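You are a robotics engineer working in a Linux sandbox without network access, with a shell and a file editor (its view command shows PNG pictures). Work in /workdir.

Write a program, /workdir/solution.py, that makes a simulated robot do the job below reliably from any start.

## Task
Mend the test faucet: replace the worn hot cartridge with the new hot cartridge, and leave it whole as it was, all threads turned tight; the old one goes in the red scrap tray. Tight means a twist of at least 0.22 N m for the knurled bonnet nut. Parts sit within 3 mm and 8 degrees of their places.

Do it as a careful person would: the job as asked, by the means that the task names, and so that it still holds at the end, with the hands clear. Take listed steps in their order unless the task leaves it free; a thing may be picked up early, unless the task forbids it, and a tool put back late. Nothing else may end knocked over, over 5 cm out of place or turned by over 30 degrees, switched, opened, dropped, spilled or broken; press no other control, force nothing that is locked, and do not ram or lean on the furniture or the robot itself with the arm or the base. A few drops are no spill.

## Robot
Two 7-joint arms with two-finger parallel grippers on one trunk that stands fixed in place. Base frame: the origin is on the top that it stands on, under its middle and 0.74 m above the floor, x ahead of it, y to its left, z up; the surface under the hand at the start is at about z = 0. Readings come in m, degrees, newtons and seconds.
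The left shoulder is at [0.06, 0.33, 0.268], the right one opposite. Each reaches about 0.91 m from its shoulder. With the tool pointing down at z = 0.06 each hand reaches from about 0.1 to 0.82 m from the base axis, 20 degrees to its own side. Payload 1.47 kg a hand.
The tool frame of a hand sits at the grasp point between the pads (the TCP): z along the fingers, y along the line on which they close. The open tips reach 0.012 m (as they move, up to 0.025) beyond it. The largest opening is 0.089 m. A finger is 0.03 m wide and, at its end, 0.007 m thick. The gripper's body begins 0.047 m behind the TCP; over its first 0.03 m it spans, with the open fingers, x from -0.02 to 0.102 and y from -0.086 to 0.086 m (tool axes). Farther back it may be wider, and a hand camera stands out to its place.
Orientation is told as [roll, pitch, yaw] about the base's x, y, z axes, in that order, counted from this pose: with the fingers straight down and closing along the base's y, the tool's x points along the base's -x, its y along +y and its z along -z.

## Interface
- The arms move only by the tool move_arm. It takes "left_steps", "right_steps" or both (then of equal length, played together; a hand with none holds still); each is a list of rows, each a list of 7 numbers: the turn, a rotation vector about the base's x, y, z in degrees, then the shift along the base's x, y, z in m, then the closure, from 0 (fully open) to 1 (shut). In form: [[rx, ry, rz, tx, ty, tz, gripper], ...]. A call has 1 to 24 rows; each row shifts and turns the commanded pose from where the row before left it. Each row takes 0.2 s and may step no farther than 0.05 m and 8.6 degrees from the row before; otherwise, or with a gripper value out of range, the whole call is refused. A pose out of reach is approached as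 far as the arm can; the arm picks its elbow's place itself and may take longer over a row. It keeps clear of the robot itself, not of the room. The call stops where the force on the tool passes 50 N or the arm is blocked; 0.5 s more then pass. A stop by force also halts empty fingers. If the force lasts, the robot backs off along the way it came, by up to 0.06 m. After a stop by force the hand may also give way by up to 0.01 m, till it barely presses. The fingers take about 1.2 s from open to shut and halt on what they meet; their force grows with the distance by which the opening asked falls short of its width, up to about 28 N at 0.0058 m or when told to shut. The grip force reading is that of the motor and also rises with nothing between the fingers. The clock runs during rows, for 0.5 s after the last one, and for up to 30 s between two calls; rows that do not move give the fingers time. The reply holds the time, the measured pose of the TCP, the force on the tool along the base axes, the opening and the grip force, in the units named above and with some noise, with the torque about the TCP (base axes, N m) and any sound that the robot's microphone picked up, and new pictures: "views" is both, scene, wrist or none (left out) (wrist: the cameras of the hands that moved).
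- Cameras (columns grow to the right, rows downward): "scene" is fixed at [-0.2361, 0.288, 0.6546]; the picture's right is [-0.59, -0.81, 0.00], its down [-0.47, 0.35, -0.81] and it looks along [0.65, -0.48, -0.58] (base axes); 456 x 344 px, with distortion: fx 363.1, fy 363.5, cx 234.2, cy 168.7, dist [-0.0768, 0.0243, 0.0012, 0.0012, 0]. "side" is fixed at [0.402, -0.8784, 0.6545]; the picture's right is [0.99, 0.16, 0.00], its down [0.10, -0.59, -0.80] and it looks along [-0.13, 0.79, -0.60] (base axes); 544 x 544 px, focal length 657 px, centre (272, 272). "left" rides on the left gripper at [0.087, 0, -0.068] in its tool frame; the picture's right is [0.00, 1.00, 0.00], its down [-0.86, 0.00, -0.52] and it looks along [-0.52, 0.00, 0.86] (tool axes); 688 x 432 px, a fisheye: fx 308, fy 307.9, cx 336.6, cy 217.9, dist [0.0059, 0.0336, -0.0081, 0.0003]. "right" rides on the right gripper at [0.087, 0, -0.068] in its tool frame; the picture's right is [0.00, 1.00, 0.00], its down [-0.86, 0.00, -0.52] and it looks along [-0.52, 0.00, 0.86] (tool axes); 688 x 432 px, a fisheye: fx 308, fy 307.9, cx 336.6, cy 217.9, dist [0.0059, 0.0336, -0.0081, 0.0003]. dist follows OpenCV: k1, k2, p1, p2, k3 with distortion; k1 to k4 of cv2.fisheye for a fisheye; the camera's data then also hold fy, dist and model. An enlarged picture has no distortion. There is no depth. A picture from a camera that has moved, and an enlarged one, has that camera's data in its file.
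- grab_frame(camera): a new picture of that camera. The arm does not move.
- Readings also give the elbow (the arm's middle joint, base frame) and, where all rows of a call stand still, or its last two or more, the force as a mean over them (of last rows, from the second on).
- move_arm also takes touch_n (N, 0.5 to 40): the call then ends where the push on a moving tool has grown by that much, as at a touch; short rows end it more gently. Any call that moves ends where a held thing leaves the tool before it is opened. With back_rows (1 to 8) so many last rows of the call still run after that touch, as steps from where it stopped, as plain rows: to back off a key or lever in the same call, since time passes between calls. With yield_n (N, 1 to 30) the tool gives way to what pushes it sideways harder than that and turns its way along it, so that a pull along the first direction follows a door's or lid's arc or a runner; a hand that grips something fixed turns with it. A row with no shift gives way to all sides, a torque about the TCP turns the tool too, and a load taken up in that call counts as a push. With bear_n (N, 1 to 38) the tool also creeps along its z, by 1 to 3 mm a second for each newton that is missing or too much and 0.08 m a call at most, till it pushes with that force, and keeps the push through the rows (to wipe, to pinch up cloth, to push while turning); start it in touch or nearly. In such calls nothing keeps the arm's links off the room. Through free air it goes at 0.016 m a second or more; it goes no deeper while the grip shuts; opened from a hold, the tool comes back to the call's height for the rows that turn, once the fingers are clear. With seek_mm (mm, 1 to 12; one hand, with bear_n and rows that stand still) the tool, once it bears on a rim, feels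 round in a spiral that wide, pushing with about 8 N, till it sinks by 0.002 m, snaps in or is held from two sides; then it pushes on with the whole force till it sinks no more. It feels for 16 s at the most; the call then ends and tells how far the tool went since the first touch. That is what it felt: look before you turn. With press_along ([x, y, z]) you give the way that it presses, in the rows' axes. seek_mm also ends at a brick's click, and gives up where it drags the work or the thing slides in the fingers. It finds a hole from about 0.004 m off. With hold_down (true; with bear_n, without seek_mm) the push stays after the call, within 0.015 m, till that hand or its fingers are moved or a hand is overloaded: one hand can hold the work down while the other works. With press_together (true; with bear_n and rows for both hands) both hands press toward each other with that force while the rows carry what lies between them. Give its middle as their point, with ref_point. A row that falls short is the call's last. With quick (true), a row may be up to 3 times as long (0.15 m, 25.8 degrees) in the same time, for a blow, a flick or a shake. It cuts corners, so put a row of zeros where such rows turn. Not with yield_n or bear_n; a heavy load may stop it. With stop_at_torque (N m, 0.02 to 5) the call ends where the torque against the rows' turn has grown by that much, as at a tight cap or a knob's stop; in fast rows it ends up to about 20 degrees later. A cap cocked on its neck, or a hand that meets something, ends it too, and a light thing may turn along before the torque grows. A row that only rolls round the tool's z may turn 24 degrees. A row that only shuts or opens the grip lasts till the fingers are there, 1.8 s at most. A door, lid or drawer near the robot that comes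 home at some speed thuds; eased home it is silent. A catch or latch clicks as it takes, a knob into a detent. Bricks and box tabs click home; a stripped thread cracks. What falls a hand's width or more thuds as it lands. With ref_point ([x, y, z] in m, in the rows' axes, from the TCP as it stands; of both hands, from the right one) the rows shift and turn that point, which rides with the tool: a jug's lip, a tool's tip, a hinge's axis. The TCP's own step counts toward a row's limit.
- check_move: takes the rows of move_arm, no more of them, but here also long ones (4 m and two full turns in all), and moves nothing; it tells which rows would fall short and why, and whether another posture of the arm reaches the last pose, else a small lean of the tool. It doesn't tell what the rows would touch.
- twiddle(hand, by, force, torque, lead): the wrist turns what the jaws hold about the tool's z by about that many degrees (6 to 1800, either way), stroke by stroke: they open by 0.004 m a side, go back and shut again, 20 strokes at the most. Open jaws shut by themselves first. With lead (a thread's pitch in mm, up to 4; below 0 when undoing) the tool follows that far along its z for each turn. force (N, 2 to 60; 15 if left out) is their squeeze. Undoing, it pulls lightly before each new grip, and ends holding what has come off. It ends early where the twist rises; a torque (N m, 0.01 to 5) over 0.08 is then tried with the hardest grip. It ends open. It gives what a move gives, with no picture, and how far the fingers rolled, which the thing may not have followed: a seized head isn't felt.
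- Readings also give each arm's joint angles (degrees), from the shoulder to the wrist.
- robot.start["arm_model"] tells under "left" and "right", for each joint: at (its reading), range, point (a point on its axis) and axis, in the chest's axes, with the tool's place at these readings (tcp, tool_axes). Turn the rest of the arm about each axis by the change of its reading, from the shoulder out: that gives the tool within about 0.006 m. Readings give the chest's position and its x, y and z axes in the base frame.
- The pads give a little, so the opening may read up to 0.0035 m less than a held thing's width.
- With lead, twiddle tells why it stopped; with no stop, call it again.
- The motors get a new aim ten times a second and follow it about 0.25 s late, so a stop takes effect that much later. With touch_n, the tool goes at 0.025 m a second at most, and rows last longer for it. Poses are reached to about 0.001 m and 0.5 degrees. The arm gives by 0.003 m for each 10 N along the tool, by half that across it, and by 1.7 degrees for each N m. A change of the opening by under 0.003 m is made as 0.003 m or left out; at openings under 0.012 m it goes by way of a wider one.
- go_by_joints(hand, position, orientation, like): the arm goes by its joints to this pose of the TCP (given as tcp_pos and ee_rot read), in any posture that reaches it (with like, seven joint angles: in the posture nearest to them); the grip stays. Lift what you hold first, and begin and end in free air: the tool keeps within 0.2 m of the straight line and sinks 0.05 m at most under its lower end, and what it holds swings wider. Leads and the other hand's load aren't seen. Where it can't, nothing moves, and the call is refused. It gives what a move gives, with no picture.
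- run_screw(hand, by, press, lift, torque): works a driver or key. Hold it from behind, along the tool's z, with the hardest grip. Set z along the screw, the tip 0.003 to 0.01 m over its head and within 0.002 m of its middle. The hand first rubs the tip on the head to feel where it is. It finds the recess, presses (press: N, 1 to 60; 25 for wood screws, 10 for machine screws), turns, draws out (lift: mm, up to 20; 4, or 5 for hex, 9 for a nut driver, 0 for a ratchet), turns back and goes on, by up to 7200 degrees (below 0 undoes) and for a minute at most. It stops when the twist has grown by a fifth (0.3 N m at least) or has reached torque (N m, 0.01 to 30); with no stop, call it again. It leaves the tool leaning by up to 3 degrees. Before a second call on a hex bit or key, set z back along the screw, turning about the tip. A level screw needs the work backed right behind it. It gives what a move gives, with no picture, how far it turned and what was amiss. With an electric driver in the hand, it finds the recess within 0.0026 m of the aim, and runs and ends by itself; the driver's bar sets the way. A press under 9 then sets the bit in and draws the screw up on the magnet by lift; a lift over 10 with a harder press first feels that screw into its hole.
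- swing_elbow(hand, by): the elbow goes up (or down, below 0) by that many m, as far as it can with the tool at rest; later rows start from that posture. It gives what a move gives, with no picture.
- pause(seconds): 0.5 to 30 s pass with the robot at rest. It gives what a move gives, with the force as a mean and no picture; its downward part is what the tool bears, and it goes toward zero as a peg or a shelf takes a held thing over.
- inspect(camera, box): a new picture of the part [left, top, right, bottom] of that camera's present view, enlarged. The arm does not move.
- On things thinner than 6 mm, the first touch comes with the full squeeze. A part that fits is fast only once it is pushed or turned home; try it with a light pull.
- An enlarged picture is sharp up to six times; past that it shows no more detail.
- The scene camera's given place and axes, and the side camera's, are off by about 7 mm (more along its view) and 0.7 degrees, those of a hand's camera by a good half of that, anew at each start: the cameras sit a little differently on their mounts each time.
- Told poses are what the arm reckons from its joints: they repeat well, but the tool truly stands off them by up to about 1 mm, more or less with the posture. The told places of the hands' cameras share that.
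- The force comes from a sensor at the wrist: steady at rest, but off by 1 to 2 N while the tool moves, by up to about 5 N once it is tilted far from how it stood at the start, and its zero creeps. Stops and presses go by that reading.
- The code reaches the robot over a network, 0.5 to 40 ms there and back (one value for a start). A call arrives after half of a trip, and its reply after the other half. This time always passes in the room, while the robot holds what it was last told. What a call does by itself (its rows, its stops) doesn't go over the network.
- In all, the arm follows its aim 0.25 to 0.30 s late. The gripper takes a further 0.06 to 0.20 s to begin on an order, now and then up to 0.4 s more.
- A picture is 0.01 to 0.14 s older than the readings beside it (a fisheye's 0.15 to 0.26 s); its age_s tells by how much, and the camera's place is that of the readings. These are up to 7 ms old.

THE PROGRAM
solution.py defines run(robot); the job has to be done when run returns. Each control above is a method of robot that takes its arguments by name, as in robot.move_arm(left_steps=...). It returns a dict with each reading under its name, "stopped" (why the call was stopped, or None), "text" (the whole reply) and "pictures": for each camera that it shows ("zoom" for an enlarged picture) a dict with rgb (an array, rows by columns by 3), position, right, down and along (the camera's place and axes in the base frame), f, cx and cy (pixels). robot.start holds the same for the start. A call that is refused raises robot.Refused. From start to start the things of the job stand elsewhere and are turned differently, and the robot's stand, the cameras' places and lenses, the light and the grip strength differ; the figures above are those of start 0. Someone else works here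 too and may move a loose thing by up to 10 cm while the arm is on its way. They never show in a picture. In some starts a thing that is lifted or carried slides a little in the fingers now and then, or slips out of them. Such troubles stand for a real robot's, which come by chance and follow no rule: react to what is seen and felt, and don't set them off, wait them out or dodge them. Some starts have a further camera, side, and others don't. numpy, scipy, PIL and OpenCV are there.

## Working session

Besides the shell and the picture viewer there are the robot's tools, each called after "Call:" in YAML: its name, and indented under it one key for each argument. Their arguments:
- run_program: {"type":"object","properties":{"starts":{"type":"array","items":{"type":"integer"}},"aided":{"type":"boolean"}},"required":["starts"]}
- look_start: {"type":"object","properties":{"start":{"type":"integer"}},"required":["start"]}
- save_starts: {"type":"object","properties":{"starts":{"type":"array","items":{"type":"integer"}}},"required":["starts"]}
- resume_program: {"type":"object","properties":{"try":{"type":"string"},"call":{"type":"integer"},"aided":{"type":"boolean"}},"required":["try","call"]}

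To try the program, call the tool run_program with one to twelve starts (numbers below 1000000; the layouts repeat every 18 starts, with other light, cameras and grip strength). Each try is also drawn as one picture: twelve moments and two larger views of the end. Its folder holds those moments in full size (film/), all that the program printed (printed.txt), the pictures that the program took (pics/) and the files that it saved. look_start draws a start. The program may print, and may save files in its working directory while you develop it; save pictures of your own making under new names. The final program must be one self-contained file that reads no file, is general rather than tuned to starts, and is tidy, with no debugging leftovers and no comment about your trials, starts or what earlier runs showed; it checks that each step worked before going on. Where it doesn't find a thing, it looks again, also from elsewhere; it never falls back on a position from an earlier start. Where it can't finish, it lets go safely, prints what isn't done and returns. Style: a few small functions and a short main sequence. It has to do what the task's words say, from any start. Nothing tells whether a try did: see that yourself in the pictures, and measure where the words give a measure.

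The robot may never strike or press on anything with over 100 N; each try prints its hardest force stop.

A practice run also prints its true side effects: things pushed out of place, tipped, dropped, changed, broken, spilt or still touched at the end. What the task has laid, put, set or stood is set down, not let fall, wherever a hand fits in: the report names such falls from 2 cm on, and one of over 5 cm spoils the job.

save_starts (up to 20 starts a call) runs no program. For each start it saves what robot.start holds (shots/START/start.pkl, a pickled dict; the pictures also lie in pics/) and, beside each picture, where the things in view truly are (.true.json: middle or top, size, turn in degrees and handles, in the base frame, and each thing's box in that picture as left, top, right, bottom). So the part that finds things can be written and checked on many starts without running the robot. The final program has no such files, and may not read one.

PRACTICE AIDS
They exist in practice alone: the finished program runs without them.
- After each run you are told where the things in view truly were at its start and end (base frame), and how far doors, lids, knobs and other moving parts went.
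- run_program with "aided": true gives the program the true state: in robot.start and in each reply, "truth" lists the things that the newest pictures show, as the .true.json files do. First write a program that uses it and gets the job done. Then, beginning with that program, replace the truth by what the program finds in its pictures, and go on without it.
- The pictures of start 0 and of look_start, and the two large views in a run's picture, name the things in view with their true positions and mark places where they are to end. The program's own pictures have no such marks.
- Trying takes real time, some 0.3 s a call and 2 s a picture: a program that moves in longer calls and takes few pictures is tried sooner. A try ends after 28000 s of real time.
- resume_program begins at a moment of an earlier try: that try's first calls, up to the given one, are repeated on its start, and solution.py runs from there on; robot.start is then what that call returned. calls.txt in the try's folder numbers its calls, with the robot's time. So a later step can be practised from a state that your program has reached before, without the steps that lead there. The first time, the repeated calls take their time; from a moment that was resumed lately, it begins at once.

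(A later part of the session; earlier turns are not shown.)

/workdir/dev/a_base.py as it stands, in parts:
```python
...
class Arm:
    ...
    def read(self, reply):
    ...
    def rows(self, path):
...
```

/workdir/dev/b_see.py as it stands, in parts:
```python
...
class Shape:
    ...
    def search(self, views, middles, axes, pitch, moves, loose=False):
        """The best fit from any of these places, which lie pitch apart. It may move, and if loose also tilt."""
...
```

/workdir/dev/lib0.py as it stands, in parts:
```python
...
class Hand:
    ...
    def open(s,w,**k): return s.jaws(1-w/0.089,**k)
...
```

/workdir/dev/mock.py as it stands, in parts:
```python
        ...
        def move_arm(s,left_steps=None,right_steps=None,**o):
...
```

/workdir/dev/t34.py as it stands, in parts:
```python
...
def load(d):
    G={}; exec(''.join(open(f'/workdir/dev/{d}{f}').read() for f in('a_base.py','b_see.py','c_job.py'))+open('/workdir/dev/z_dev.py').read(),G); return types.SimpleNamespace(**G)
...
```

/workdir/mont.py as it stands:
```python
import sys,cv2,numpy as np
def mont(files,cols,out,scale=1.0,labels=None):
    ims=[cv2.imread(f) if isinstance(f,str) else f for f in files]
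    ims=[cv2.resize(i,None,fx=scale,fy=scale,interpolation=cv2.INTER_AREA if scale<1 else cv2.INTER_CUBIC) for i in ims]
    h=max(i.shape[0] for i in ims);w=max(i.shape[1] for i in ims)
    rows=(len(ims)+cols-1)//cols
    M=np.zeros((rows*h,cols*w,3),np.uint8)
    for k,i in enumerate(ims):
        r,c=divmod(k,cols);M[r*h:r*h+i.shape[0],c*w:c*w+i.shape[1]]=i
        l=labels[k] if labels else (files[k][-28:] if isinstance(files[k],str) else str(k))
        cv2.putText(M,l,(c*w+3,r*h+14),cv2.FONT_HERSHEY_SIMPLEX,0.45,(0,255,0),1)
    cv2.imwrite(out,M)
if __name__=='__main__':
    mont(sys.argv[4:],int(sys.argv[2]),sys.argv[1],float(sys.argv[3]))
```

```bash
cd /workdir; cat dev/a_base.py
```

```text
"""Mends the test faucet: strips the hot valve, scraps the worn cartridge, and rebuilds the valve round the new one.

A hand pose is (x, y, z, yaw, tilt), the tilt being about the level line on which the jaws close.
The faucet's frame stands under the hot valve, with u toward the cold valve and v toward the leaflet.
"""
import contextlib
import itertools

import cv2
import numpy as np
from scipy.optimize import least_squares
from scipy.spatial import cKDTree
from scipy.spatial.transform import Rotation

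UP = np.array([0.0, 0.0, 1.0])
OPEN = 0.089


class Trouble(Exception):
    """A step did not work."""


class NoWay(Trouble):
    """The arm has no clear way to where it should go."""


# ---------------------------------------------------------------- geometry

def wrap(angle, period=360.0):
    return (angle + period / 2) % period - period / 2


def heading(angle):
    angle = np.radians(angle)
    return np.stack([np.cos(angle), np.sin(angle), np.zeros_like(angle)], -1)


def bearing(vector):
    return np.degrees(np.arctan2(vector[..., 1], vector[..., 0]))


def length(vectors):
    return np.linalg.norm(vectors, axis=-1)


def unit(vectors):
    return vectors / (length(vectors)[..., None] + 1e-12)


def grid(*ranges):
    return np.stack(np.meshgrid(*ranges, indexing="ij"), -1).reshape(-1, len(ranges))


def pose(point, yaw, tilt=0.0):
    return np.array([*point, yaw, tilt], float)


def shifted(p, shift):
    return p + np.r_[shift, 0, 0]


def tool_axes(p):
    return Rotation.from_euler("yz", np.asarray(p)[..., [4, 3]], degrees=True).as_matrix() * [-1, 1, -1]


def backed(p, distance):
    """The pose drawn back along the fingers."""
    return shifted(p, -distance * tool_axes(p)[:, 2])


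def through(stops, step=0.025, turn=8.0):
    """Poses in short steps along straight lines through the stops."""
    path = [stops[0]]
    for a, b in zip(stops, stops[1:]):
        count = int(np.ceil(max(length((b - a)[:3]) / step, length((b - a)[3:]) / turn) - 1e-6))
        path += list(np.linspace(a, b, count + 1)[1:])


def rod_distance(points, a, b, radius):
    a, along = np.asarray(a), np.subtract(b, a)
    share = np.clip((points - a) @ along / (along @ along + 1e-12), 0, 1)
    return length(points - a - share[..., None] * along) - radius


def box_distance(points, middle, half):
    beyond = np.abs(points - middle) - half
    return length(np.maximum(beyond, 0)) + np.minimum(beyond.max(-1), 0)


class Frame:
    """An upright frame on the table."""

    def __init__(self, origin, yaw):
        self.origin, self.yaw = np.array([origin[0], origin[1], 0.0]), yaw
        self.axes = np.array([heading(yaw), heading(yaw + 90), UP])

    def world(self, points):
        return self.origin + np.asarray(points) @ self.axes

    def local(self, points):
        return (points - self.origin) @ self.axes.T


# ---------------------------------------------------------------- the room and the arms

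BOARD = ((0.1, 0.003, 0.0), (0.163, 0.053, 0.03))
TRAY = ((0.0, 0.0, 0.0), (0.06, 0.045, 0.022))
SPOUT = [(0.1, 0.012, 0.03), (0.1, 0.012, 0.11), (0.1, -0.005, 0.136), (0.1, -0.07, 0.149), (0.1, -0.096, 0.115)]
FAUCET_RODS = [((0.2, 0, 0), (0.2, 0, 0.095), 0.027), ((0.1, 0.012, 0), (0.1, 0.012, 0.035), 0.023),
               *[(a, b, 0.013) for a, b in zip(SPOUT, SPOUT[1:])]]
ROBOT_RODS = [((0, 0, 0), (0, 0, 0.06), 0.055), ((0.045, 0, 0.1), (-0.07, 0, 0.1), 0.035),
              ((-0.01, 0, 0.1), (-0.2, 0, 0.9), 0.03), *[((0.06, y, 0), (0.06, y, 0.3), 0.055) for y in (0.33, -0.33)]]
WALL = 0.42
SKIN = 0.004


class Room:
    """What is known to stand on the table. A rod is (end, end, radius); a part's is a skin thicker than the part."""

    def __init__(self):
        self.faucet = self.leaflet = self.tray = None
        self.rods = {}

    def on_board(self, points):
        return box_distance(self.faucet.local(points * [1, 1, 0]), *BOARD) < 0

    def in_tray(self, points):
        return box_distance(self.tray.local(points * [1, 1, 0]), *TRAY) < 0

    def floor(self, points):
        """The height of the surface under each point."""
        return 0.03 * self.on_board(points) + 0.004 * self.in_tray(points)

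    def standing(self):
        """The rods of the parts that stand on the table."""
        return [(a, b, radius) for a, b, radius in self.rods.values() if 0 < a[2] < 0.03]

    def perch(self, points):
        """The height at which a falling thing is stopped at each point: by the floor or by a part standing there."""
        tops = [(a[2] + b[2]) * (length((points - a)[..., :2]) < radius - SKIN) for a, b, radius in self.standing()]
        return np.max([self.floor(points), *tops], 0)

    def stacked(self, point):
        """The names of the things that stand in one pile with the point."""
        return [name for name, (a, b, radius) in self.rods.items()
                if a[2] < 0.2 and length(((a + b) / 2 - point)[:2]) < radius - SKIN]

    def distance(self, points, skip=()):
        """From each point to the nearest thing, the table and the things named in skip left out."""
        found = [rod_distance(points, *rod) for rod in ROBOT_RODS]
        found += [rod_distance(points, *rod) for name, rod in self.rods.items() if name not in skip]
        if self.faucet:
            local = self.faucet.local(points)
            found += [WALL - local[..., 1]] + [rod_distance(local, *rod) for rod in FAUCET_RODS]
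            found += [box_distance(local, *BOARD)] * ("board" not in skip)
        if self.leaflet:
            u, v, z = np.moveaxis(self.leaflet.local(points), -1, 0)
            found.append(np.max([np.abs(u) - 0.21, z - 0.265, 0.5 * z - 0.866 * v, v - 0.195], 0))
        if self.tray and "tray" not in skip:
            found.append(box_distance(self.tray.local(points), *TRAY))
        return np.min(found, 0)


def tip_reach(width):
    return np.interp(width, [0, 0.02, 0.043, 0.055, 0.07, OPEN], [0.0247, 0.0253, 0.024, 0.0222, 0.0189, 0.0126])


def hand_balls(width):
    """The hand and its camera as balls (x, y, z, radius) in the tool frame."""
    y, z = width / 2, tip_reach(width)
    side = [(x, y + 0.004, z - 0.005, 0.005) for x in (-0.01, 0, 0.01)]
    side += [(x, y + 0.007, z - back, 0.009) for x in (-0.007, 0.007) for back in (0.018, 0.033)]
    side += [(0, y + 0.016, z - 0.05, 0.014), (0, y + 0.03, z - 0.072, 0.014),
             (0, 0.028, -0.073, 0.027), (0, 0.015, -0.115, 0.042)]
    middle = [(0, 0, -0.073, 0.027), (0, 0, -0.165, 0.045), (0, 0, -0.22, 0.055), (0.092, 0, -0.078, 0.026),
              (0.06, 0, -0.105, 0.016), (-0.044, 0, -0.095, 0.024), (-0.044, 0, -0.12, 0.024)]
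    return np.r_[side, np.multiply(side, [1, -1, 1, 1]), middle]


def over_table(p, width):
    """How high the lowest point of the hand is at this pose."""
    balls = hand_balls(width)
    return np.min(p[2] + balls[:, :3] @ tool_axes(p)[2] - balls[:, 3])


def kept_over(p, height, width):
    """The pose, raised as far as it takes to have all of the hand over this height."""
    return shifted(p, UP * max(0, height - over_table(p, width)))


class Arm:
    """One arm: its readings, its plain moves, and its ways round the things in the room."""

    def __init__(self, robot, side, room):
        self.robot, self.side, self.room = robot, side, room
        self.model = {name: np.array(value, float) for name, value in robot.start["arm_model"][side].items()}
        self.chest = np.array(robot.start["chest position"])
        self.base = (self.chest + self.model["point"][0]) * [1, 1, 0]
        self.closure, self.load, self.heard = 0.0, np.zeros((0, 4)), []
        self.whim, self.random = 0, np.random.default_rng(0)
        self.read(robot.start)
        self.aim = self.pose

    def read(self, reply):
        names = "joint angles", "width", "wrist_force", "ft_torque", "tcp_pos", "ee_rot"
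        values = [np.array(reply[f"{self.side}_{name}"]) for name in names]
        self.joints, self.width, self.force, self.torque, point, angles = values
        self.axes = Rotation.from_euler("xyz", angles, degrees=True).as_matrix() * [-1, 1, -1]
        yaw = bearing(self.axes[:, 1]) - 90
        self.pose = pose(point, yaw, np.degrees(np.arctan2(-self.axes[:, 2] @ heading(yaw), -self.axes[2, 2])))
        self.text, self.settled = reply["text"], False
        self.heard += [line for line in self.text.split("\n") if line.startswith("heard")]
        log(self, reply)  #DEV

    def rows(self, path):
        poses = np.r_[[self.aim], path]
        axes = tool_axes(poses)
        if self.settled:
            axes[0] = self.axes
        turns = Rotation.from_matrix(axes[1:] @ axes[:-1].transpose(0, 2, 1)).as_rotvec(degrees=True)
        rows = np.c_[turns, np.diff(poses[:, :3], axis=0), np.full(len(path), self.closure)]
        return {self.side + "_steps": rows.tolist()}

    def play(self, path, **options):
        """Runs along the poses. True if a touch that the options ask for ended it; any other stop is trouble."""
        for first in range(0, len(path), 24):
            part = path[first:first + 24]
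            reply = self.robot.move_arm(**self.rows(part), **options)
            self.read(reply)
            why = reply["stopped"] or ("out of reach" if "out of reach" in self.text else None)
            self.aim = self.pose if why or "bear_n" in options else part[-1]
            if why and ("was asked" in why or "torque" in why or "seek_mm" in options) and "left the tool" not in why:
                return True
            if why:
                raise Trouble(why)
        return False

    def move(self, goal, step=0.02, turn=8.0, **options):
        goal = pose(goal[:3], self.aim[3] + wrap(goal[3] - self.aim[3]), goal[4])
        return self.play(through([self.aim, goal], step, turn)[1:], **options)

    def rise(self, height, step=0.02, **options):
        return self.move(shifted(self.aim, UP * height), step, **options)

    def stay(self, rows=2, **options):
        return self.play(np.array([self.aim] * rows), **options)

    def settle(self):
        """Comes to rest in free air and goes on from the measured pose, so that small errors do not add up."""
        self.stay()
        self.aim, self.settled = self.pose, True

    def jaws(self, width):
        self.closure = 1 - min(width, OPEN) / OPEN
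        self.stay()

    def chain(self, joints):
        """The tool's place and axes, and each joint's point and axis, at these joint angles."""
        model = self.model
        turns = Rotation.from_rotvec(model["axis"] * (joints - model["at"])[:, None], degrees=True).as_matrix()
        axes, shift, points, lines = np.eye(3), self.chest, [], []
        for point, line, turn in zip(model["point"], model["axis"], turns):
            points.append(axes @ point + shift)
            lines.append(axes @ line)
            axes = axes @ turn
            shift = points[-1] - axes @ point
        return axes @ model["tcp"] + shift, axes @ model["tool_axes"].T, np.array(points), np.array(lines)

    def follows(self, path):
        """Whether the arm can run the path with its joints off their limits, its elbow up and its forearm clear."""
        joints, links = self.joints, []
        low, high = self.model["range"].T + [[8, 8, 95, 3, 85, 107, 12], [-8, -8, -95, -3, -85, -8, -12]]
        low, high = np.minimum(low, joints - 1), np.maximum(high, joints + 1)
        for p, wanted in zip(path, tool_axes(path)):
            for _ in range(7):
                tcp, axes, points, lines = self.chain(joints)
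                miss = np.r_[p[:3] - tcp, 0.3 * Rotation.from_matrix(wanted @ axes.T).as_rotvec()]
                if length(miss) < 0.002:
                    break
                slope = np.c_[np.cross(lines, tcp - points), 0.3 * lines].T
                joints = joints + np.degrees(slope.T @ np.linalg.solve(slope @ slope.T + 1e-4 * np.eye(6), miss))
            if length(miss) >= 0.002 or (joints < low).any() or (joints > high).any():
                WHY['conv' if length(miss) >= 0.002 else 'j%s' % (np.nonzero((joints < low) | (joints > high))[0] + 1)] += 1  #DEV
                return False
            links.append(np.linspace(points[5], points[3], 4))
        links = np.array(links)
        spare = np.minimum(self.room.distance(links) - 0.06, links[..., 2] - [0.12, 0.18, 0.24, 0.36]).min(1)
        self.ends = joints  #DEV
        WHY['forearm'] += int(spare.min() < min(0, spare[0] - 0.005))  #DEV
        return spare.min() >= min(0, spare[0] - 0.005)

    def strain(self, p):
        """How awkward a pose is for the arm: the wrist too near, too far, back by the mast or wound up."""
        wrist = backed(p, 0.27)[:3]
        reach, twist = length((wrist - self.base)[:2]), abs(wrap(p[3] - bearing(wrist - self.base) - 180))
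        return 1000 * max(0, 0.28 - reach, reach - 0.62, 0.12 - wrist[0]) + max(0, twist + abs(p[4]) - 115)

    def allowed(self, path):
        """Whether the robot finds the path within reach and clear of its own body."""
        keep = np.unique(np.linspace(0, len(path) - 1, 24).round().astype(int))
        text = self.robot.check_move(**self.rows(path[keep]))["text"]
        if "short" in text: say('   check:', text[:200]); WHY['check'] += 1  #DEV
        return "short" not in text

    def clearance(self, path, skip=(), width=None):
        """For each pose, the gap between the hand with its load and the things in the room."""
        balls = np.r_[hand_balls(width or self.width), self.load]
        points = path[:, None, :3] + balls[:, :3] @ tool_axes(path).transpose(0, 2, 1)
        return (self.room.distance(points, skip) - balls[:, 3]).min(1)

    def crossings(self, goal):
        """Clear ways to a pose, the lowest first: up, across (straight or round the arm's base) and down."""
        start, top = self.aim, max(self.aim[2], goal[2])
        turn = wrap(goal[3] - start[3])
        spokes = np.array([start[:3], goal[:3]]) - self.base
        first, last = bearing(spokes)
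        bow = self.base + heading(first + wrap(last - first) / 2) * max(*length(spokes[:, :2]), 0.3)
        heights = [top] + [h for h in (0.12, 0.16, 0.2, 0.24, 0.3, 0.36) if h > top + 0.01]
        for height, spin, bowed in itertools.product(heights, (turn, turn - np.copysign(360, turn)), (0, 1)):
            a, b = pose([*start[:2], height], *start[3:]), pose([*goal[:2], height], start[3] + spin, goal[4])
            path = through([start, a, *[pose([*bow[:2], height], *(a + b)[3:] / 2)] * bowed, b, pose(goal[:3], *b[3:])])
            gaps = self.clearance(path)
            needed = [gaps[end] - 0.002 + 0.15 * length(path[:, :3] - path[end, :3]) for end in (0, -1)]
            clear = (gaps >= np.minimum(0.02, np.minimum(*needed))).all()
            if clear and min(over_table(p, self.width) for p in path) > 0.005:
                yield path

    def rank(self, options, skip=(), width=None):
        """Options are (cost, poses). The poses of those that keep the hand clear, best first, give or take the whim."""
        ranked = []
        for cost, stops in options:
            gap = self.clearance(through(stops), skip, width).min()
            if gap > 0.001:
                cost += np.interp(gap, [0, 0.005, 0.015], [120, 40, 0]) + max(map(self.strain, stops))
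                cost += 0.1 * abs(wrap(stops[0][3] - self.aim[3])) + self.whim * self.random.random()
                ranked.append((cost, stops))
        return [stops for _, stops in sorted(ranked, key=lambda option: option[0])[:60]]

    def route(self, options, skip=(), width=None):
        """Goes to the first pose of the best option that can be run to its end; returns its poses, or None."""
        WHY.clear(); began = time.time()  #DEV
        if 25 < abs(self.joints[2]) < 90:
            self.read(self.robot.swing_elbow(hand=self.side, by=0.3))
        for stops in self.rank(options, skip, width):
            WHY['ranked'] += 1  #DEV
            for path in itertools.islice(self.crossings(stops[0]), 10):
                stops = np.add(stops, [0, 0, 0, path[-1, 3] - stops[0][3], 0])
                whole = np.r_[path, through(stops)]
                if self.follows(whole) and self.allowed(whole):
                    say('   route', len(path), 'top %.2f' % path[:, 2].max(), 'plan %.1fs' % (time.time() - began), stops[-1].round(3).tolist(), 'no. %d' % WHY['ranked'], self.ends.round().tolist())  #DEV
                    self.play(path[1:])
                    return stops
        say('   no way', dict(WHY), self.aim, self.joints)  #DEV
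        return None

    def travel(self, options, skip=(), width=None):
        """Takes a route; if there is none from here, works up toward the open air over the valve and tries again."""
        hub = self.room.faucet.origin + 0.3 * UP
        for _ in range(4):
            stops = self.route(options, skip, width)
            if stops is not None:
                return stops
            places = [hub, *(self.aim[:3] + grid([-0.07, 0, 0.07], [-0.07, 0, 0.07], [0, 0.07]))]
            ways = [(3000 * length(place - hub), [pose(place, self.aim[3] + turn)])
                    for place in places for turn in (0, -90, 90, 180)]
            if length(self.aim[:3] - hub) < 0.02 or not self.rank(options, skip, width) or self.route(ways) is None:
                break
        raise NoWay("the arm has no clear way there")
```

```bash
cd /workdir; ls runs/030_start303/pics | head -40; sed -n 145,215p runs/030_start303/calls.txt | paste - - - - ; cat dev/z_dev.py; cat dev/ev.sh; cat dev/build.sh
```

```text
000_left.json
000_left.png
000_right.json
000_right.png
000_scene.json
000_scene.png
000_side.json
000_side.png
012_right.json
012_right.png
016_right.json
016_right.png
021_right.json
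021_right.png
025_right.json
025_right.png
031_zoom.json
031_zoom.png
037_zoom.json
037_zoom.png
045_zoom.json
045_zoom.png
063_zoom.json
063_zoom.png
069_zoom.json
069_zoom.png
087_zoom.json
087_zoom.png
097_zoom.json
097_zoom.png
103_zoom.json
103_zoom.png
148_zoom.json
148_zoom.png
158_zoom.json
158_zoom.png
164_zoom.json
164_zoom.png
171_zoom.json
171_zoom.png
145 203.9 s move_arm	146 206.8 s move_arm	147 208.2 s move_arm	148 209.6 s move_arm
149 211.3 s move_arm	150 212.3 s move_arm	151 213.4 s move_arm	152 214.2 s move_arm
153 216.0 s move_arm	154 217.8 s move_arm	155 219.1 s move_arm	156 220.9 s move_arm
157 221.8 s move_arm	158 223.0 s move_arm	159 223.8 s move_arm	160 224.9 s move_arm
161 226.7 s move_arm	162 228.1 s move_arm	163 229.8 s move_arm	164 230.8 s move_arm
165 231.9 s move_arm	166 232.7 s move_arm	167 234.1 s move_arm	168 235.8 s move_arm
169 237.4 s move_arm	170 239.2 s move_arm	171 240.1 s move_arm	172 241.3 s move_arm
173 242.7 s move_arm	174 244.6 s move_arm	175 244.9 s check_move	176 249.5 s move_arm
177 250.5 s move_arm	178 253.7 s move_arm	179 255.5 s move_arm	180 256.8 s move_arm
181 258.2 s move_arm	182 259.1 s move_arm	183 259.1 s inspect	184 260.3 s move_arm
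185 260.4 s check_move	186 264.9 s move_arm	187 265.9 s move_arm	188 265.9 s inspect
189 266.9 s move_arm	190 269.9 s move_arm	191 271.2 s move_arm	192 272.8 s move_arm
193 274.2 s move_arm	194 276.3 s move_arm	195 276.4 s check_move	196 278.6 s move_arm
197 279.5 s move_arm	198 279.5 s grab_frame	199 280.3 s check_move	200 282.9 s move_arm
201 283.8 s move_arm	202 287.3 s move_arm	203 289.0 s move_arm	204 290.4 s move_arm
205 291.9 s move_arm	206 292.0 s check_move	207 294.2 s move_arm	208 295.1 s move_arm
209 295.1 s grab_frame	210 295.3 s check_move	211 296.3 s move_arm	212 297.2 s move_arm
213 297.2 s inspect	214 297.4 s check_move	215 301.9 s move_arm	


import time, traceback, pickle, collections
np.set_printoptions(precision=4,suppress=True,linewidth=200)
LOG=open('log.txt','w'); DATA=[]; WHY=collections.Counter(); TRUTH={}
TNAME={'knob':'hot knob','trim sleeve':'trim sleeve','bonnet nut':'knurled bonnet nut','worn cartridge':'worn hot cartridge','new cartridge':'hot cartridge'}
def say(*a): print(*a,file=LOG,flush=True)
def log(arm, r):
    arm.reply=r
    extra=[l[:230] for l in r['text'].split('\n') if not l.startswith(('left_','right_','chest','clock','truth','left joints','right joints'))]
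    extra=[e.replace('the force on the tool changed by as much as was asked','TOUCH').split('; the commanded')[0] for e in extra]
    say(f"  {arm.side[0]} t={r['clock']:.1f}",arm.pose.round(4).tolist(),'F',arm.force.tolist(),'T',arm.torque.tolist(),'w',arm.width,'j',arm.joints.round().astype(int).tolist(),extra or '')
def keep(arm,r):
    TRUTH['now']=r.get('truth') or []; TRUTH['n']=TRUTH.get('n',0)+1
    say('PIC',TRUTH['n'],list(r['pictures']))
    return r
def truth_line(scout,part,middle,axis,score,tag='FIT'):
    if middle is None: return
    ts=[t for t in TRUTH['now'] if t['name']==TNAME[part.name]]
    t=min(ts,key=lambda t:length(t['centre']-middle)) if ts else None
    say(tag,part.name,'score %.2f'%score,(1000*scout.room.faucet.local(middle)).round(1),'axis',axis.round(2),'mark was %.0f'%bearing(part.mark),
        t and f"err {(1000*(middle-t['centre'])).round(1)} yaw {t['yaw']} tilt {t['tilt']}")
#!/bin/bash
# ev.sh RUN [from-pattern] : events, fits and troubles in short
grep -E "^(STEP|EVENT|TROUBLE|TRY|FIT|changed|   scores|   no way)" /workdir/runs/$1/log.txt | sed -E 's/ mark was -?[0-9]+//; s/ +/ /g; s/(bonnet|trim|new|worn) //' | awk '/^ scores/{s=$0; sub(/ scores/,"",s); next} /^TRY/{print $0 s; next} {print}' | cut -c1-${2:-150}
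#!/bin/bash
# build.sh dev [extra] | final
cd /workdir/dev
if [ "$1" = final ]; then
  cat a_base.py b_see.py c_job.py | grep -v '#DEV' | python -c "
import sys,re
s=sys.stdin.read()
s=s.replace('keep(self.arm, self.arm.robot.grab_frame(camera=self.arm.side))','self.arm.robot.grab_frame(camera=self.arm.side)').replace('keep(arm, arm.robot.inspect(camera=arm.side, box=box))','arm.robot.inspect(camera=arm.side, box=box)')
sys.stdout.write(s)" > ../solution.py
else
  cat a_base.py b_see.py c_job.py z_dev.py $2 > ../solution.py
fi
python -m py_compile ../solution.py && wc -l ../solution.py
```

```bash
cd /workdir; P=runs/030_start303/pics; python mont.py /tmp/m303.png 4 0.5 $P/069_zoom.png $P/087_zoom.png $P/097_zoom.png $P/103_zoom.png $P/148_zoom.png $P/158_zoom.png $P/164_zoom.png $P/171_zoom.png; ls runs/030_start303/film; python - <<'E'
import json
for n in ['069','087','097','103','148','158','164','171']:
    d=json.load(open(f'/workdir/runs/030_start303/pics/{n}_zoom.json'))
    print(n,{k:d[k] for k in d if k in('position','along')})
E
```

```text
00_0s.png
01_44s.png
02_68s.png
03_106s.png
04_153s.png
05_193s.png
06_270s.png
07_338s.png
08_472s.png
09_653s.png
10_725s.png
11_831s.png
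069 {'position': [0.2204, 0.0172, 0.207], 'along': [0.3669, -0.3658, -0.8554]}
087 {'position': [0.0759, -0.0934, 0.2281], 'along': [0.5182, -0.0007, -0.8552]}
097 {'position': [0.0548, -0.0719, 0.1933], 'along': [0.5176, -0.0011, -0.8556]}
103 {'position': [0.3439, 0.0183, 0.2113], 'along': [-0.3656, -0.3609, -0.858]}
148 {'position': [0.1982, -0.0216, 0.1494], 'along': [0.5039, -0.1244, -0.8548]}
158 {'position': [0.2678, 0.0405, 0.2227], 'along': [0.0974, -0.5089, -0.8553]}
164 {'position': [0.3665, -0.0142, 0.2278], 'along': [-0.4866, -0.1801, -0.8548]}
171 {'position': [0.3685, -0.0431, 0.2186], 'along': [-0.5164, -0.0005, -0.8563]}
```

View /tmp/m303.png

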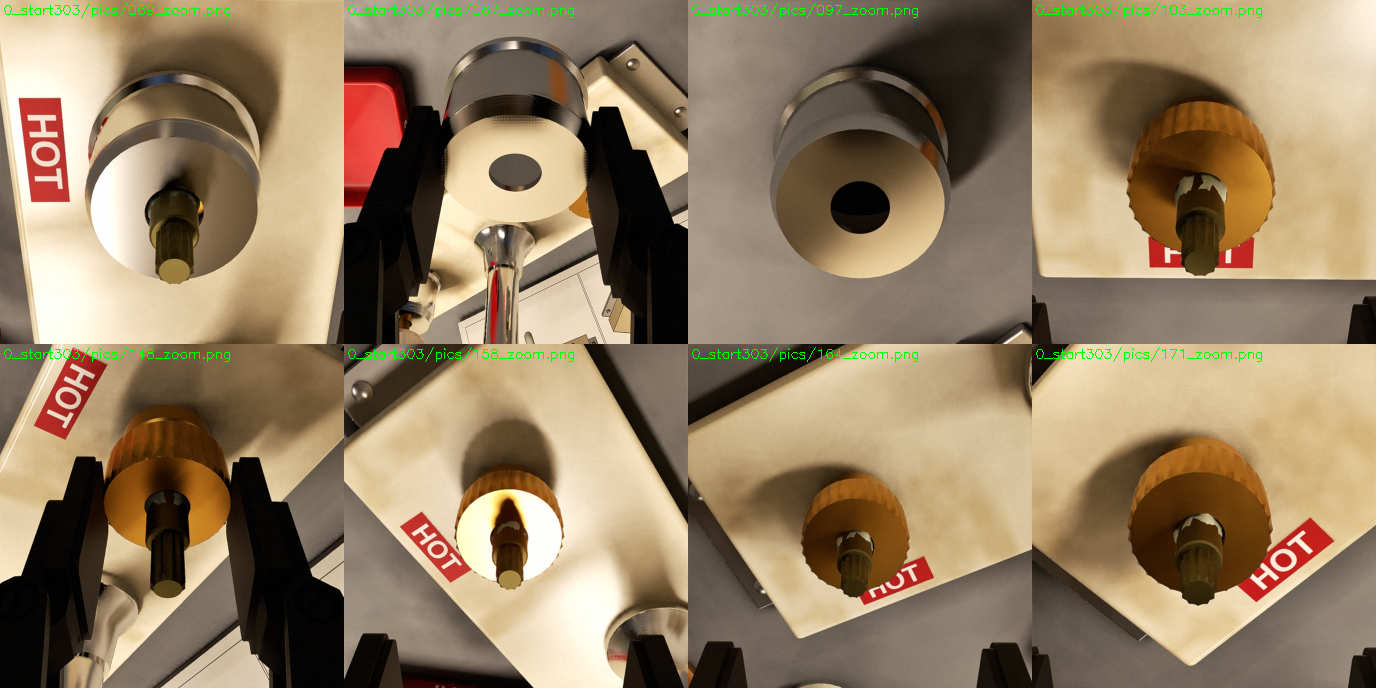

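```bash
cd /workdir; cp solution.py dev/final_030.py; ls runs | tail -40 | tr '\n' ' '; f=$(ls -d runs/028_* | head -1); awk '/STEP take off the bonnet/{p=1} /STEP scrap/{p=0} p' $f/log.txt | cut -c1-170 | head -70
```

```text
026_start200 026_start201 026_start202 026_start203 026_start204 026_start205 026_start206 026_start207 026_start208 026_start209 026_start210 026_start211 027_start204 027_start209 028_start202 028_start204 028_start206 028_start207 028_start211 028_start212 029_start123 029_start126 029_start127 029_start130 029_start131 029_start133 029_start135 029_start139 030_start300 030_start301 030_start302 030_start303 030_start304 030_start305 030_start306 030_start307 030_start308 030_start309 030_start310 030_start311 STEP take off the bonnet nut
  r t=125.1 [0.1345, 0.1332, 0.1084, -30.1995, -0.3] F [0.0, -0.3, -0.1] T [0.04, -0.01, 0.0] w 0.053 j [75, 10, 6, 127, -2, 44, -67] 
   route 15 top 0.14 plan 0.3s [0.212, 0.027, 0.069, -0.218, 0.0] no. 1 [65.0, 1.0, 2.0, 145.0, -0.0, 33.0, -113.0]
  r t=128.6 [0.2116, 0.0267, 0.1434, -120.1, -0.1] F [0.1, -0.4, 0.2] T [0.05, 0.02, 0.0] w 0.053 j [64, -9, 3, 141, 1, 48, 6] 
  r t=129.5 [0.2116, 0.027, 0.1436, -120.0, -0.1] F [-0.1, -0.3, 0.0] T [0.04, -0.01, 0.01] w 0.053 j [64, -9, 3, 141, 1, 48, 6] 
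PIC 15 ['zoom']
FIT bonnet nut score 0.45 [ 0.8 -0.7 50.9] axis [0. 0. 1.] mark was -45 err [ 0.5 -1.9 -0.1] yaw -45.0 tilt 0
  r t=130.5 [0.213, 0.027, 0.1435, -120.0, -0.1] F [-0.2, -0.2, 0.0] T [0.02, -0.02, 0.0] w 0.053 j [64, -8, 3, 141, 1, 48, 6] 
  r t=133.5 [0.2126, 0.0261, 0.0839, -120.0, -0.1] F [0.1, -0.1, -0.2] T [0.02, 0.02, 0.01] w 0.053 j [63, -1, 3, 145, 0, 36, 7] 
  r t=134.8 [0.2127, 0.0267, 0.0686, -120.0, -0.2] F [0.0, -0.3, -0.4] T [0.05, -0.01, 0.0] w 0.053 j [63, 2, 4, 145, 0, 33, 7] 
  r t=136.4 [0.2117, 0.0272, 0.0687, -120.2, -0.1] F [-2.1, 2.3, -0.2] T [0.01, -0.02, 0.05] w 0.0388 j [63, 2, 4, 145, 0, 33, 7] 
  r t=138.2 [0.2135, 0.0284, 0.0692, 0.0, 0.0] F [0.1, 5.9, -0.2] T [-0.05, 0.09, -0.03] w 0.0388 j [59, 2, 8, 145, 0, 33, -113] 
  r t=140.0 [0.2135, 0.0284, 0.0691, 0.1, 0.0] F [0.2, -0.3, -0.2] T [0.05, 0.03, 0.0] w 0.0483 j [59, 2, 8, 145, 0, 33, -113] 
  r t=141.7 [0.2125, 0.0265, 0.069, -120.5, -0.1] F [0.0, -0.2, -0.1] T [0.02, 0.0, 0.0] w 0.0483 j [58, 1, 9, 145, 0, 33, 8] 
  r t=143.1 [0.2116, 0.0268, 0.0691, -120.2, -0.1] F [-2.5, 0.3, 0.5] T [0.02, 0.02, -0.03] w 0.0388 j [58, 1, 9, 145, 0, 33, 7] 
  r t=144.9 [0.2138, 0.0282, 0.0697, 0.1, -0.1] F [2.7, 5.2, -0.2] T [-0.09, 0.04, -0.04] w 0.0388 j [54, 2, 13, 145, -1, 33, -113] 
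  r t=146.7 [0.2137, 0.0282, 0.0697, 0.2, -0.1] F [0.2, 0.0, -0.2] T [0.01, 0.03, 0.0] w 0.0483 j [54, 2, 13, 145, -1, 33, -113] 
  r t=148.6 [0.213, 0.0262, 0.0696, -120.2, -0.2] F [0.0, -0.3, 0.0] T [0.04, 0.0, 0.0] w 0.0483 j [54, 1, 13, 145, 0, 34, 7] 
  r t=150.2 [0.2117, 0.027, 0.07, -120.0003, -0.2] F [-2.5, 0.1, 0.5] T [0.02, 0.0, 0.03] w 0.0388 j [54, 1, 13, 145, 0, 34, 7] 
  r t=152.0 [0.2137, 0.0282, 0.0703, -0.2, -0.2] F [2.2, 5.7, -0.1] T [-0.08, 0.02, -0.04] w 0.0388 j [50, 2, 17, 145, -1, 34, -112] 
  r t=153.8 [0.2137, 0.0282, 0.0702, -0.1003, -0.2] F [0.0, -0.2, -0.2] T [0.03, -0.01, 0.0] w 0.0483 j [50, 2, 17, 145, -1, 34, -112] 
  r t=155.5 [0.2133, 0.0262, 0.0703, -120.4, -0.3] F [0.2, -0.3, -0.3] T [0.05, 0.03, 0.01] w 0.0483 j [50, 1, 17, 145, 0, 34, 8] 
  r t=157.1 [0.2115, 0.0271, 0.0706, -120.1003, -0.2] F [-2.8, 0.1, 0.5] T [0.07, 0.02, 0.03] w 0.0388 j [50, 1, 17, 145, 0, 34, 7] 
  r t=158.9 [0.2135, 0.0282, 0.0712, -0.2003, -0.2] F [2.8, 5.4, -0.3] T [-0.07, 0.03, -0.03] w 0.0388 j [47, 1, 20, 145, -1, 34, -112] 
  r t=160.7 [0.2135, 0.0282, 0.0711, -0.1003, -0.2] F [0.3, -0.3, 0.0] T [0.05, 0.05, 0.01] w 0.0483 j [47, 1, 20, 145, -1, 34, -112] 
  r t=162.6 [0.2128, 0.0259, 0.071, -120.2, -0.0] F [0.2, -0.2, -0.3] T [0.04, 0.04, 0.0] w 0.0483 j [47, 1, 20, 145, -1, 34, 8] 
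  r t=164.2 [0.2112, 0.0269, 0.0713, -120.0, 0.0] F [-2.0, 0.4, 0.4] T [0.01, 0.1, -0.02] w 0.0388 j [47, 1, 20, 145, -1, 34, 8] 
  r t=166.0 [0.2138, 0.0283, 0.0719, -0.2, 0.0] F [2.6, 6.4, -0.2] T [-0.07, 0.04, -0.02] w 0.0388 j [44, 1, 22, 145, -1, 34, -112] 
  r t=167.6 [0.2138, 0.0283, 0.0718, 0.0, 0.0] F [0.2, -0.2, -0.1] T [0.03, 0.02, 0.0] w 0.0483 j [44, 1, 22, 145, -1, 34, -113] 
  r t=169.3 [0.2129, 0.0262, 0.0718, -120.5998, -0.1] F [0.3, -0.2, -0.2] T [0.03, 0.05, 0.0] w 0.0483 j [45, 1, 22, 145, -1, 34, 8] 
  r t=170.7 [0.2115, 0.027, 0.0718, -120.2, -0.1] F [-2.3, 0.4, 0.7] T [-0.01, 0.04, -0.02] w 0.0388 j [45, 1, 22, 145, -1, 34, 8] 
  r t=172.5 [0.2137, 0.0282, 0.0724, 0.0002, -0.1] F [3.4, 5.8, -0.1] T [-0.1, 0.05, -0.02] w 0.0388 j [42, 1, 25, 145, -1, 34, -112] 
  r t=173.4 [0.2137, 0.0282, 0.0724, 0.0002, -0.1] F [4.9, 8.2, -7.5] T [-0.02, -0.03, -0.03] w 0.0388 j [42, 1, 25, 145, -1, 34, -112] 
  r t=174.6 [0.2137, 0.0282, 0.0724, 0.0002, -0.1] F [5.0, 8.2, -7.4] T [0.0, -0.02, -0.01] w 0.0388 j [42, 1, 25, 145, -1, 34, -112] 
  r t=175.4 [0.2137, 0.0283, 0.0724, 0.0002, -0.1] F [3.3, 5.4, -0.1] T [-0.08, -0.01, 0.0] w 0.0388 j [42, 1, 25, 145, -1, 34, -112] 
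  r t=177.0 [0.2137, 0.0283, 0.0724, 0.2, -0.1] F [0.2, -0.3, -0.1] T [0.04, 0.03, 0.0] w 0.0483 j [42, 1, 25, 145, -1, 34, -113] 
  r t=178.8 [0.2131, 0.0264, 0.0722, -120.3, -0.3] F [0.2, 0.0, 0.0] T [0.01, 0.03, 0.01] w 0.0483 j [43, 1, 24, 145, -1, 34, 8] 
  r t=180.9 [0.2116, 0.0271, 0.0726, -120.1, -0.2] F [-1.4, 2.2, -0.2] T [0.02, 0.04, -0.02] w 0.0388 j [43, 1, 24, 145, -1, 34, 8] 
  r t=182.6 [0.2135, 0.0283, 0.0731, 0.1003, -0.2] F [0.1, 5.7, -0.1] T [-0.07, 0.04, -0.04] w 0.0388 j [40, 1, 26, 145, -1, 34, -112] 
  r t=183.6 [0.2135, 0.0282, 0.0731, 0.1003, -0.2] F [1.6, 7.9, -6.0] T [-0.04, 0.0, -0.01] w 0.0388 j [40, 1, 26, 145, -1, 34, -112] 
  r t=184.8 [0.2135, 0.0282, 0.0731, 0.1003, -0.2] F [1.5, 7.7, -5.8] T [-0.04, 0.0, -0.01] w 0.0388 j [40, 1, 26, 145, -1, 34, -112] 
  r t=185.6 [0.2135, 0.0283, 0.0731, 0.1003, -0.2] F [0.5, 6.3, 0.0] T [-0.11, 0.01, 0.03] w 0.0388 j [40, 1, 26, 145, -1, 34, -112] 
  r t=187.1 [0.2135, 0.0283, 0.0731, 0.3, -0.2] F [-0.1, -0.2, -0.2] T [0.04, -0.01, 0.01] w 0.0483 j [40, 1, 26, 145, -1, 34, -113] 
  r t=188.9 [0.2134, 0.0267, 0.0731, -120.2, 0.0] F [0.2, 0.1, 0.0] T [0.01, 0.02, 0.01] w 0.0483 j [41, 1, 26, 145, -1, 34, 8] 
  r t=190.5 [0.2116, 0.0274, 0.0732, -119.8997, 0.2] F [-1.6, 2.5, -0.1] T [-0.02, 0.0, -0.02] w 0.0388 j [41, 1, 26, 145, 0, 34, 7] 
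  r t=192.3 [0.2135, 0.0281, 0.0737, 0.0002, -0.1] F [0.7, 6.0, -0.4] T [-0.07, 0.08, -0.04] w 0.0388 j [39, 1, 27, 145, -1, 34, -113] 
  r t=193.2 [0.2135, 0.028, 0.0737, 0.1002, -0.1] F [1.9, 7.8, -6.2] T [-0.06, 0.01, -0.01] w 0.0388 j [39, 1, 27, 145, -1, 34, -113] 
  r t=194.4 [0.2135, 0.028, 0.0737, 0.1002, -0.1] F [1.8, 7.7, -6.0] T [-0.08, 0.0, 0.0] w 0.0388 j [39, 1, 27, 145, -1, 34, -113] 
  r t=195.2 [0.2135, 0.0281, 0.0737, 0.1002, -0.1] F [0.7, 5.7, -0.5] T [-0.1, 0.01, 0.03] w 0.0388 j [39, 1, 27, 145, -1, 34, -113] 
  r t=197.0 [0.2135, 0.0281, 0.0737, 0.2, -0.1] F [0.1, -0.1, -0.6] T [0.02, 0.02, 0.0] w 0.0483 j [39, 1, 27, 145, -1, 34, -113] 
  r t=198.7 [0.2131, 0.0265, 0.0737, -120.3, -0.2] F [-0.2, -0.1, -0.5] T [0.02, -0.02, 0.01] w 0.0483 j [40, 1, 27, 145, -1, 34, 8] 
  r t=200.3 [0.2116, 0.0272, 0.0738, -120.0003, -0.2] F [-1.7, 2.4, -0.3] T [0.01, 0.02, -0.01] w 0.0388 j [40, 1, 27, 145, 0, 34, 7] 
  r t=202.1 [0.2134, 0.0279, 0.0745, 0.201, -0.2] F [0.2, 2.8, -0.1] T [0.14, -0.01, 0.0] w 0.0388 j [38, 1, 29, 145, -1, 34, -113] 
  r t=203.1 [0.2126, 0.0272, 0.0764, 0.0, -0.1] F [1.3, 2.4, -2.1] T [0.08, 0.0, -0.01] w 0.0388 j [38, 0, 29, 145, 0, 35, -113] 
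  r t=204.2 [0.2127, 0.0274, 0.077, 0.0002, -0.1] F [0.8, 2.7, -2.0] T [0.11, 0.0, -0.01] w 0.0388 j [38, 0, 29, 145, 0, 35, -113] 
  r t=205.6 [0.2125, 0.0265, 0.0861, -0.1, -0.1] F [-0.1, -0.4, -0.5] T [0.06, 0.0, 0.0] w 0.0388 j [38, -2, 29, 145, 1, 36, -114] 
  r t=207.6 [0.2123, 0.026, 0.1554, -0.0998, -0.1] F [0.2, 0.1, -0.9] T [0.0, 0.04, 0.0] w 0.0388 j [39, -11, 27, 141, 7, 50, -118] 
  r t=208.5 [0.2123, 0.0259, 0.1549, -0.1, -0.1] F [0.3, 0.0, -1.0] T [0.0, 0.05, 0.0] w 0.0388 j [39, -11, 27, 141, 7, 50, -118] ['right hand out of reach, approached as
   route 43 top 0.24 plan 5.0s [0.298, -0.228, 0.026, -270.0, -0.1] no. 1 [-38.0, -31.0, 76.0, 167.0, 59.0, 36.0, 73.0]
  r t=214.3 [0.2628, -0.1235, 0.2407, -158.7, 0.0] F [0.1, 0.1, -0.4] T [0.0, 0.03, 0.0] w 0.0388 j [6, -44, 32, 146, 22, 75, 3] 
  r t=218.4 [0.2971, -0.2286, 0.1418, -269.7998, -0.1] F [0.1, 0.1, -0.4] T [-0.01, 0.02, 0.0] w 0.0388 j [-26, -54, 48, 162, 41, 67, 79] 
  r t=219.4 [0.2973, -0.2291, 0.1016, -269.7, 0.0] F [0.0, 0.0, -0.4] T [0.0, 0.0, 0.01] w 0.0388 j [-27, -49, 56, 165, 47, 58, 78] 
  r t=223.0 [0.2975, -0.2282, 0.0358, -269.7997, -0.1] F [0.2, -0.3, -0.4] T [0.04, 0.03, 0.01] w 0.0388 j [-24, -24, 58, 169, 42, 31, 84] 
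  r t=224.7 [0.2978, -0.2283, 0.0273, -269.7998, -0.1] F [0.1, -0.2, -0.6] T [0.03, 0.01, 0.01] w 0.0388 j [-23, -19, 57, 169, 39, 27, 87] ['stopped in row 6 (right hand)
  r t=226.1 [0.2978, -0.2283, 0.0273, -269.7998, -0.1] F [0.2, 0.0, 0.0] T [0.01, 0.03, 0.01] w 0.053 j [-23, -19, 57, 169, 39, 27, 87] 
  r t=227.4 [0.2977, -0.228, 0.1033, -269.7, -0.1] F [0.3, -0.1, -0.4] T [0.01, 0.04, 0.0] w 0.053 j [-16, -41, 44, 166, 36, 52, 86] 
  r t=228.4 [0.2977, -0.228, 0.1029, -269.7998, -0.1] F [0.2, -0.1, -0.4] T [0.02, 0.04, 0.0] w 0.053 j [-16, -41, 45, 166, 36, 52, 86] 
PIC 16 ['zoom']
FIT bonnet nut score 0.68 [ 241.5 -120.     8.5] axis [0. 0. 1.] mark was 165 err [-0.6  0.2 -0.5] yaw 48.0 tilt 0
```

```bash
cd /workdir; dev/build.sh dev
```

```text
1343 ../solution.py
```

Call:
run_program:
  starts: [303]

```text
start 303: the program ran to its end; ended at 507 s after 338 calls; force stops 0; side effects: none; picture: runs/031_start303/film.png
truly, at the start (base frame, m): hot cartridge middle [0.17, 0.039, 0.028], turned -58.0 degrees; trim sleeve middle [0.283, -0.042, 0.048], turned -45.0 degrees; trim sleeve middle [0.424, -0.184, 0.048], turned -45.0 degrees; hot knob middle [0.283, -0.042, 0.092], turned -45.0 degrees; cold knob middle [0.424, -0.184, 0.092], turned -45.0 degrees; red scrap tray top [0.28, -0.215, 0.004], turned -180.0 degrees; leaflet middle [0.477, 0.064, 0.133], turned -48.0 degrees
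truly, at the end (base frame, m): hot cartridge middle [0.283, -0.043, 0.062], turned -45.0 degrees; trim sleeve middle [0.283, -0.041, 0.048], turned -45.0 degrees; trim sleeve middle [0.424, -0.184, 0.048], turned -45.0 degrees; hot knob middle [0.283, -0.042, 0.092], turned -45.0 degrees; cold knob middle [0.424, -0.184, 0.092], turned -45.0 degrees; worn hot cartridge middle [0.277, -0.221, 0.032], turned -51.0 degrees; red scrap tray top [0.28, -0.215, 0.004], turned -180.0 degrees; leaflet middle [0.477, 0.064, 0.133], turned -48.0 degrees; red scrap tray middle [0.28, -0.215, 0.011], turned -180.0 degrees; faucet grease tin middle [0.184, 0.495, 0.02], turned -45.0 degrees
The faucet is mended.
```

```bash
cd /workdir; cat > dev/pull.py <<'E'
import sys,re,glob,ast
import numpy as np
pat=re.compile(r"t=([\d.]+) (\[.*?\]) F (\[.*?\]) T (\[.*?\]) w ([\d.]+)")
for d in sorted(sum((glob.glob(f'/workdir/runs/{p}*/log.txt') for p in sys.argv[1:]),[])):
    L=open(d).read().split('\n'); on=False; rows=[]
    for l in L:
        if l.startswith('STEP'): on='take off the bonnet' in l
        m=pat.search(l)
        if on and m: rows.append((float(m[1]),ast.literal_eval(m[2]),ast.literal_eval(m[3]),float(m[5])))
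    out=[]
    for a,b,c in zip(rows,rows[1:],rows[2:]):
        if all(abs(r[3]-0.038)<0.003 for r in(a,b,c)) and 0.7<b[0]-a[0]<1.15 and 1.0<c[0]-b[0]<1.3 and 0.06<a[1][2]<0.085 and abs(a[1][3]-c[1][3])<2:
            out.append('%.1f(%.1f,%.1fmm)'%(c[2][2],a[2][2],1000*(c[1][2]-a[1][2])))
    print(d.split('/')[-2],' '.join(out))
E
python dev/pull.py 022 026 028 029
```

```text
028_start202 -7.4(-0.1,0.0mm) -5.8(-0.1,0.0mm) -6.0(-0.4,0.0mm) -2.0(-0.1,2.5mm)
028_start204 -8.3(-0.2,0.0mm) -0.7(0.1,2.9mm)
028_start206 -7.4(0.8,0.0mm) -8.2(0.2,0.0mm) -7.7(0.4,0.0mm) -7.4(0.9,0.1mm) -0.2(0.7,2.8mm)
028_start207 -7.6(0.2,0.0mm) -6.8(0.1,0.1mm) -7.9(-0.1,0.0mm) -7.6(0.1,0.0mm) -1.9(0.1,2.7mm)
028_start211 -8.0(-0.1,0.0mm) -7.9(-0.2,0.0mm) -5.3(-0.1,0.0mm) -6.9(0.4,0.0mm) -0.8(-0.2,2.8mm)
028_start212 -7.7(0.1,0.0mm) -7.5(0.3,0.1mm) -8.0(0.0,0.0mm) -0.6(0.3,2.9mm)
029_start123 -7.4(-0.2,0.0mm) -7.4(-0.3,0.0mm) -7.4(0.6,0.0mm) -7.2(0.9,0.0mm) -7.0(0.9,-0.1mm) -1.3(0.6,3.2mm)
029_start126 -7.2(1.0,0.1mm) -5.6(0.0,0.0mm) -4.2(1.2,0.0mm) -1.1(1.5,2.5mm)
029_start127 -6.7(1.5,0.0mm) -7.2(0.7,0.1mm) -6.6(1.8,0.0mm) -4.1(4.1,0.0mm) -1.1(1.4,3.0mm)
029_start130 -10.3(-0.8,0.1mm) -8.6(-0.8,0.1mm) -10.6(-0.9,0.0mm) -2.4(-0.5,2.6mm)
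029_start131 
029_start133 -8.6(0.0,0.1mm) -9.0(-0.1,0.0mm) -0.8(0.0,2.5mm)
029_start135 
029_start139 
```

```bash
cd /workdir; cat > solution.py <<'E'
def show(tag, r):
    print(tag, r["clock"], r["right_tcp_pos"], r["right_ee_rot"], "F", r["right_wrist_force"], "T", r["right_ft_torque"], r["right_width"], r["stopped"], r["right_joint angles"])
def run(robot):
    show("start", robot.start)
    show("rise", robot.move_arm(right_steps=[[0, 0, 0, 0, 0, 0.0015, 1]] * 2))
    show("stay", robot.move_arm(right_steps=[[0, 0, 0, 0, 0, 0, 1]] * 3))
    r = robot.move_arm(right_steps=[[0, 0, 0, 0, 0, 0.0025, 1]] * 4, touch_n=8)
    show("guarded", r); print(r["text"])
E
```

```text
(no output)
```

Call:
resume_program:
  try: "030_start303"
  call: 116

```text
start 303: the program ran to its end; ended at 176 s after 3 calls; force stops 0; side effects: faucet hot nut is still touched; picture: runs/032_start303/film.png
truly, at the start (base frame, m): hot cartridge middle [0.17, 0.039, 0.028], turned -58.0 degrees; trim sleeve middle [0.283, -0.042, 0.048], turned -45.0 degrees; trim sleeve middle [0.424, -0.184, 0.048], turned -45.0 degrees; hot knob middle [0.283, -0.042, 0.092], turned -45.0 degrees; cold knob middle [0.424, -0.184, 0.092], turned -45.0 degrees; red scrap tray top [0.28, -0.215, 0.004], turned -180.0 degrees; leaflet middle [0.477, 0.064, 0.133], turned -48.0 degrees
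truly, at the end (base frame, m): hot cartridge middle [0.17, 0.039, 0.028], turned -58.0 degrees; trim sleeve middle [0.14, -0.071, 0.018], turned 0.0 degrees; trim sleeve middle [0.424, -0.184, 0.048], turned -45.0 degrees; knurled bonnet nut middle [0.283, -0.042, 0.054], turned -44.0 degrees; hot knob middle [0.226, 0.1, 0.016], turned -60.0 degrees; cold knob middle [0.424, -0.184, 0.092], turned -45.0 degrees; worn hot cartridge middle [0.283, -0.042, 0.062], turned -45.0 degrees; red scrap tray top [0.28, -0.215, 0.004], turned -180.0 degrees; red scrap tray middle [0.28, -0.215, 0.011], turned -180.0 degrees; leaflet middle [0.477, 0.064, 0.133], turned -48.0 degrees; faucet grease tin middle [0.184, 0.495, 0.02], turned -45.0 degrees
start 172.6 [0.2839, -0.0428, 0.0734] [0.4, -0.2, -15.0] F [6.3, 5.8, -0.1] T [-0.25, 0.14, 0.0] 0.0376 None [32.1, -3.8, 20.3, 150.4, 2.4, 32.8, -114.7]
rise 173.6 [0.2839, -0.0428, 0.0735] [0.4, -0.3, -14.9] F [6.9, 4.7, -3.8] T [0.02, -0.11, 0.0] 0.0376 None [32.1, -3.9, 20.3, 150.4, 2.3, 32.8, -114.6]
stay 174.7 [0.2839, -0.0428, 0.0735] [0.4, -0.3, -14.9] F [6.6, 3.6, -2.7] T [0.07, -0.13, -0.02] 0.0376 None [32.1, -3.9, 20.3, 150.5, 2.3, 32.7, -114.6]
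guarded 175.6 [0.2838, -0.0428, 0.0735] [0.5, -0.3, -14.9] F [2.7, 2.6, 0.0] T [0.02, -0.05, 0.0] 0.0376 stopped in row 2 (right hand): the force on the tool changed by as much as was asked; the commanded pose now lies on the row's line, as far along as the tool got [32.1, -3.9, 20.3, 150.5, 2.4, 32.6, -114.7]
clock: 175.6
left_tcp_pos: [0.3035, 0.4177, 0.4199]
left_ee_rot: [-0.2, 0.1, 90.0]
left_wrist_force: [0.1, -0.1, 0.3]
left_ft_torque: [0.01, 0.02, -0.02]
left_width: 0.0888
left_grasp_force: 0.0
left_joint angles: [-2.3, -39.4, -9.8, 118.2, -6.3, 100.6, -101.0]
left_elbow: [-0.0858, 0.333, 0.527]
right_tcp_pos: [0.2838, -0.0428, 0.0735]
right_ee_rot: [0.5, -0.3, -14.9]
right_wrist_force: [2.7, 2.6, 0.0]
right_ft_torque: [0.02, -0.05, 0.0]
right_width: 0.0376
right_grasp_force: 27.1
right_joint angles: [32.1, -3.9, 20.3, 150.5, 2.4, 32.6, -114.7]
right_elbow: [0.0751, -0.299, 0.564]
right joints allow a turn about the tool's z of: [290.0, -60.0]
chest position: [-0.0001, 0.0001, 0.268]
chest axes: [[1.0, 0.0, 0.0], [0.0, 1.0, 0.0], [0.0, 0.0, 1.0]]
stopped in row 2 (right hand): the force on the tool changed by as much as was asked; the commanded pose now lies on the row's line, as far along as the tool got
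```

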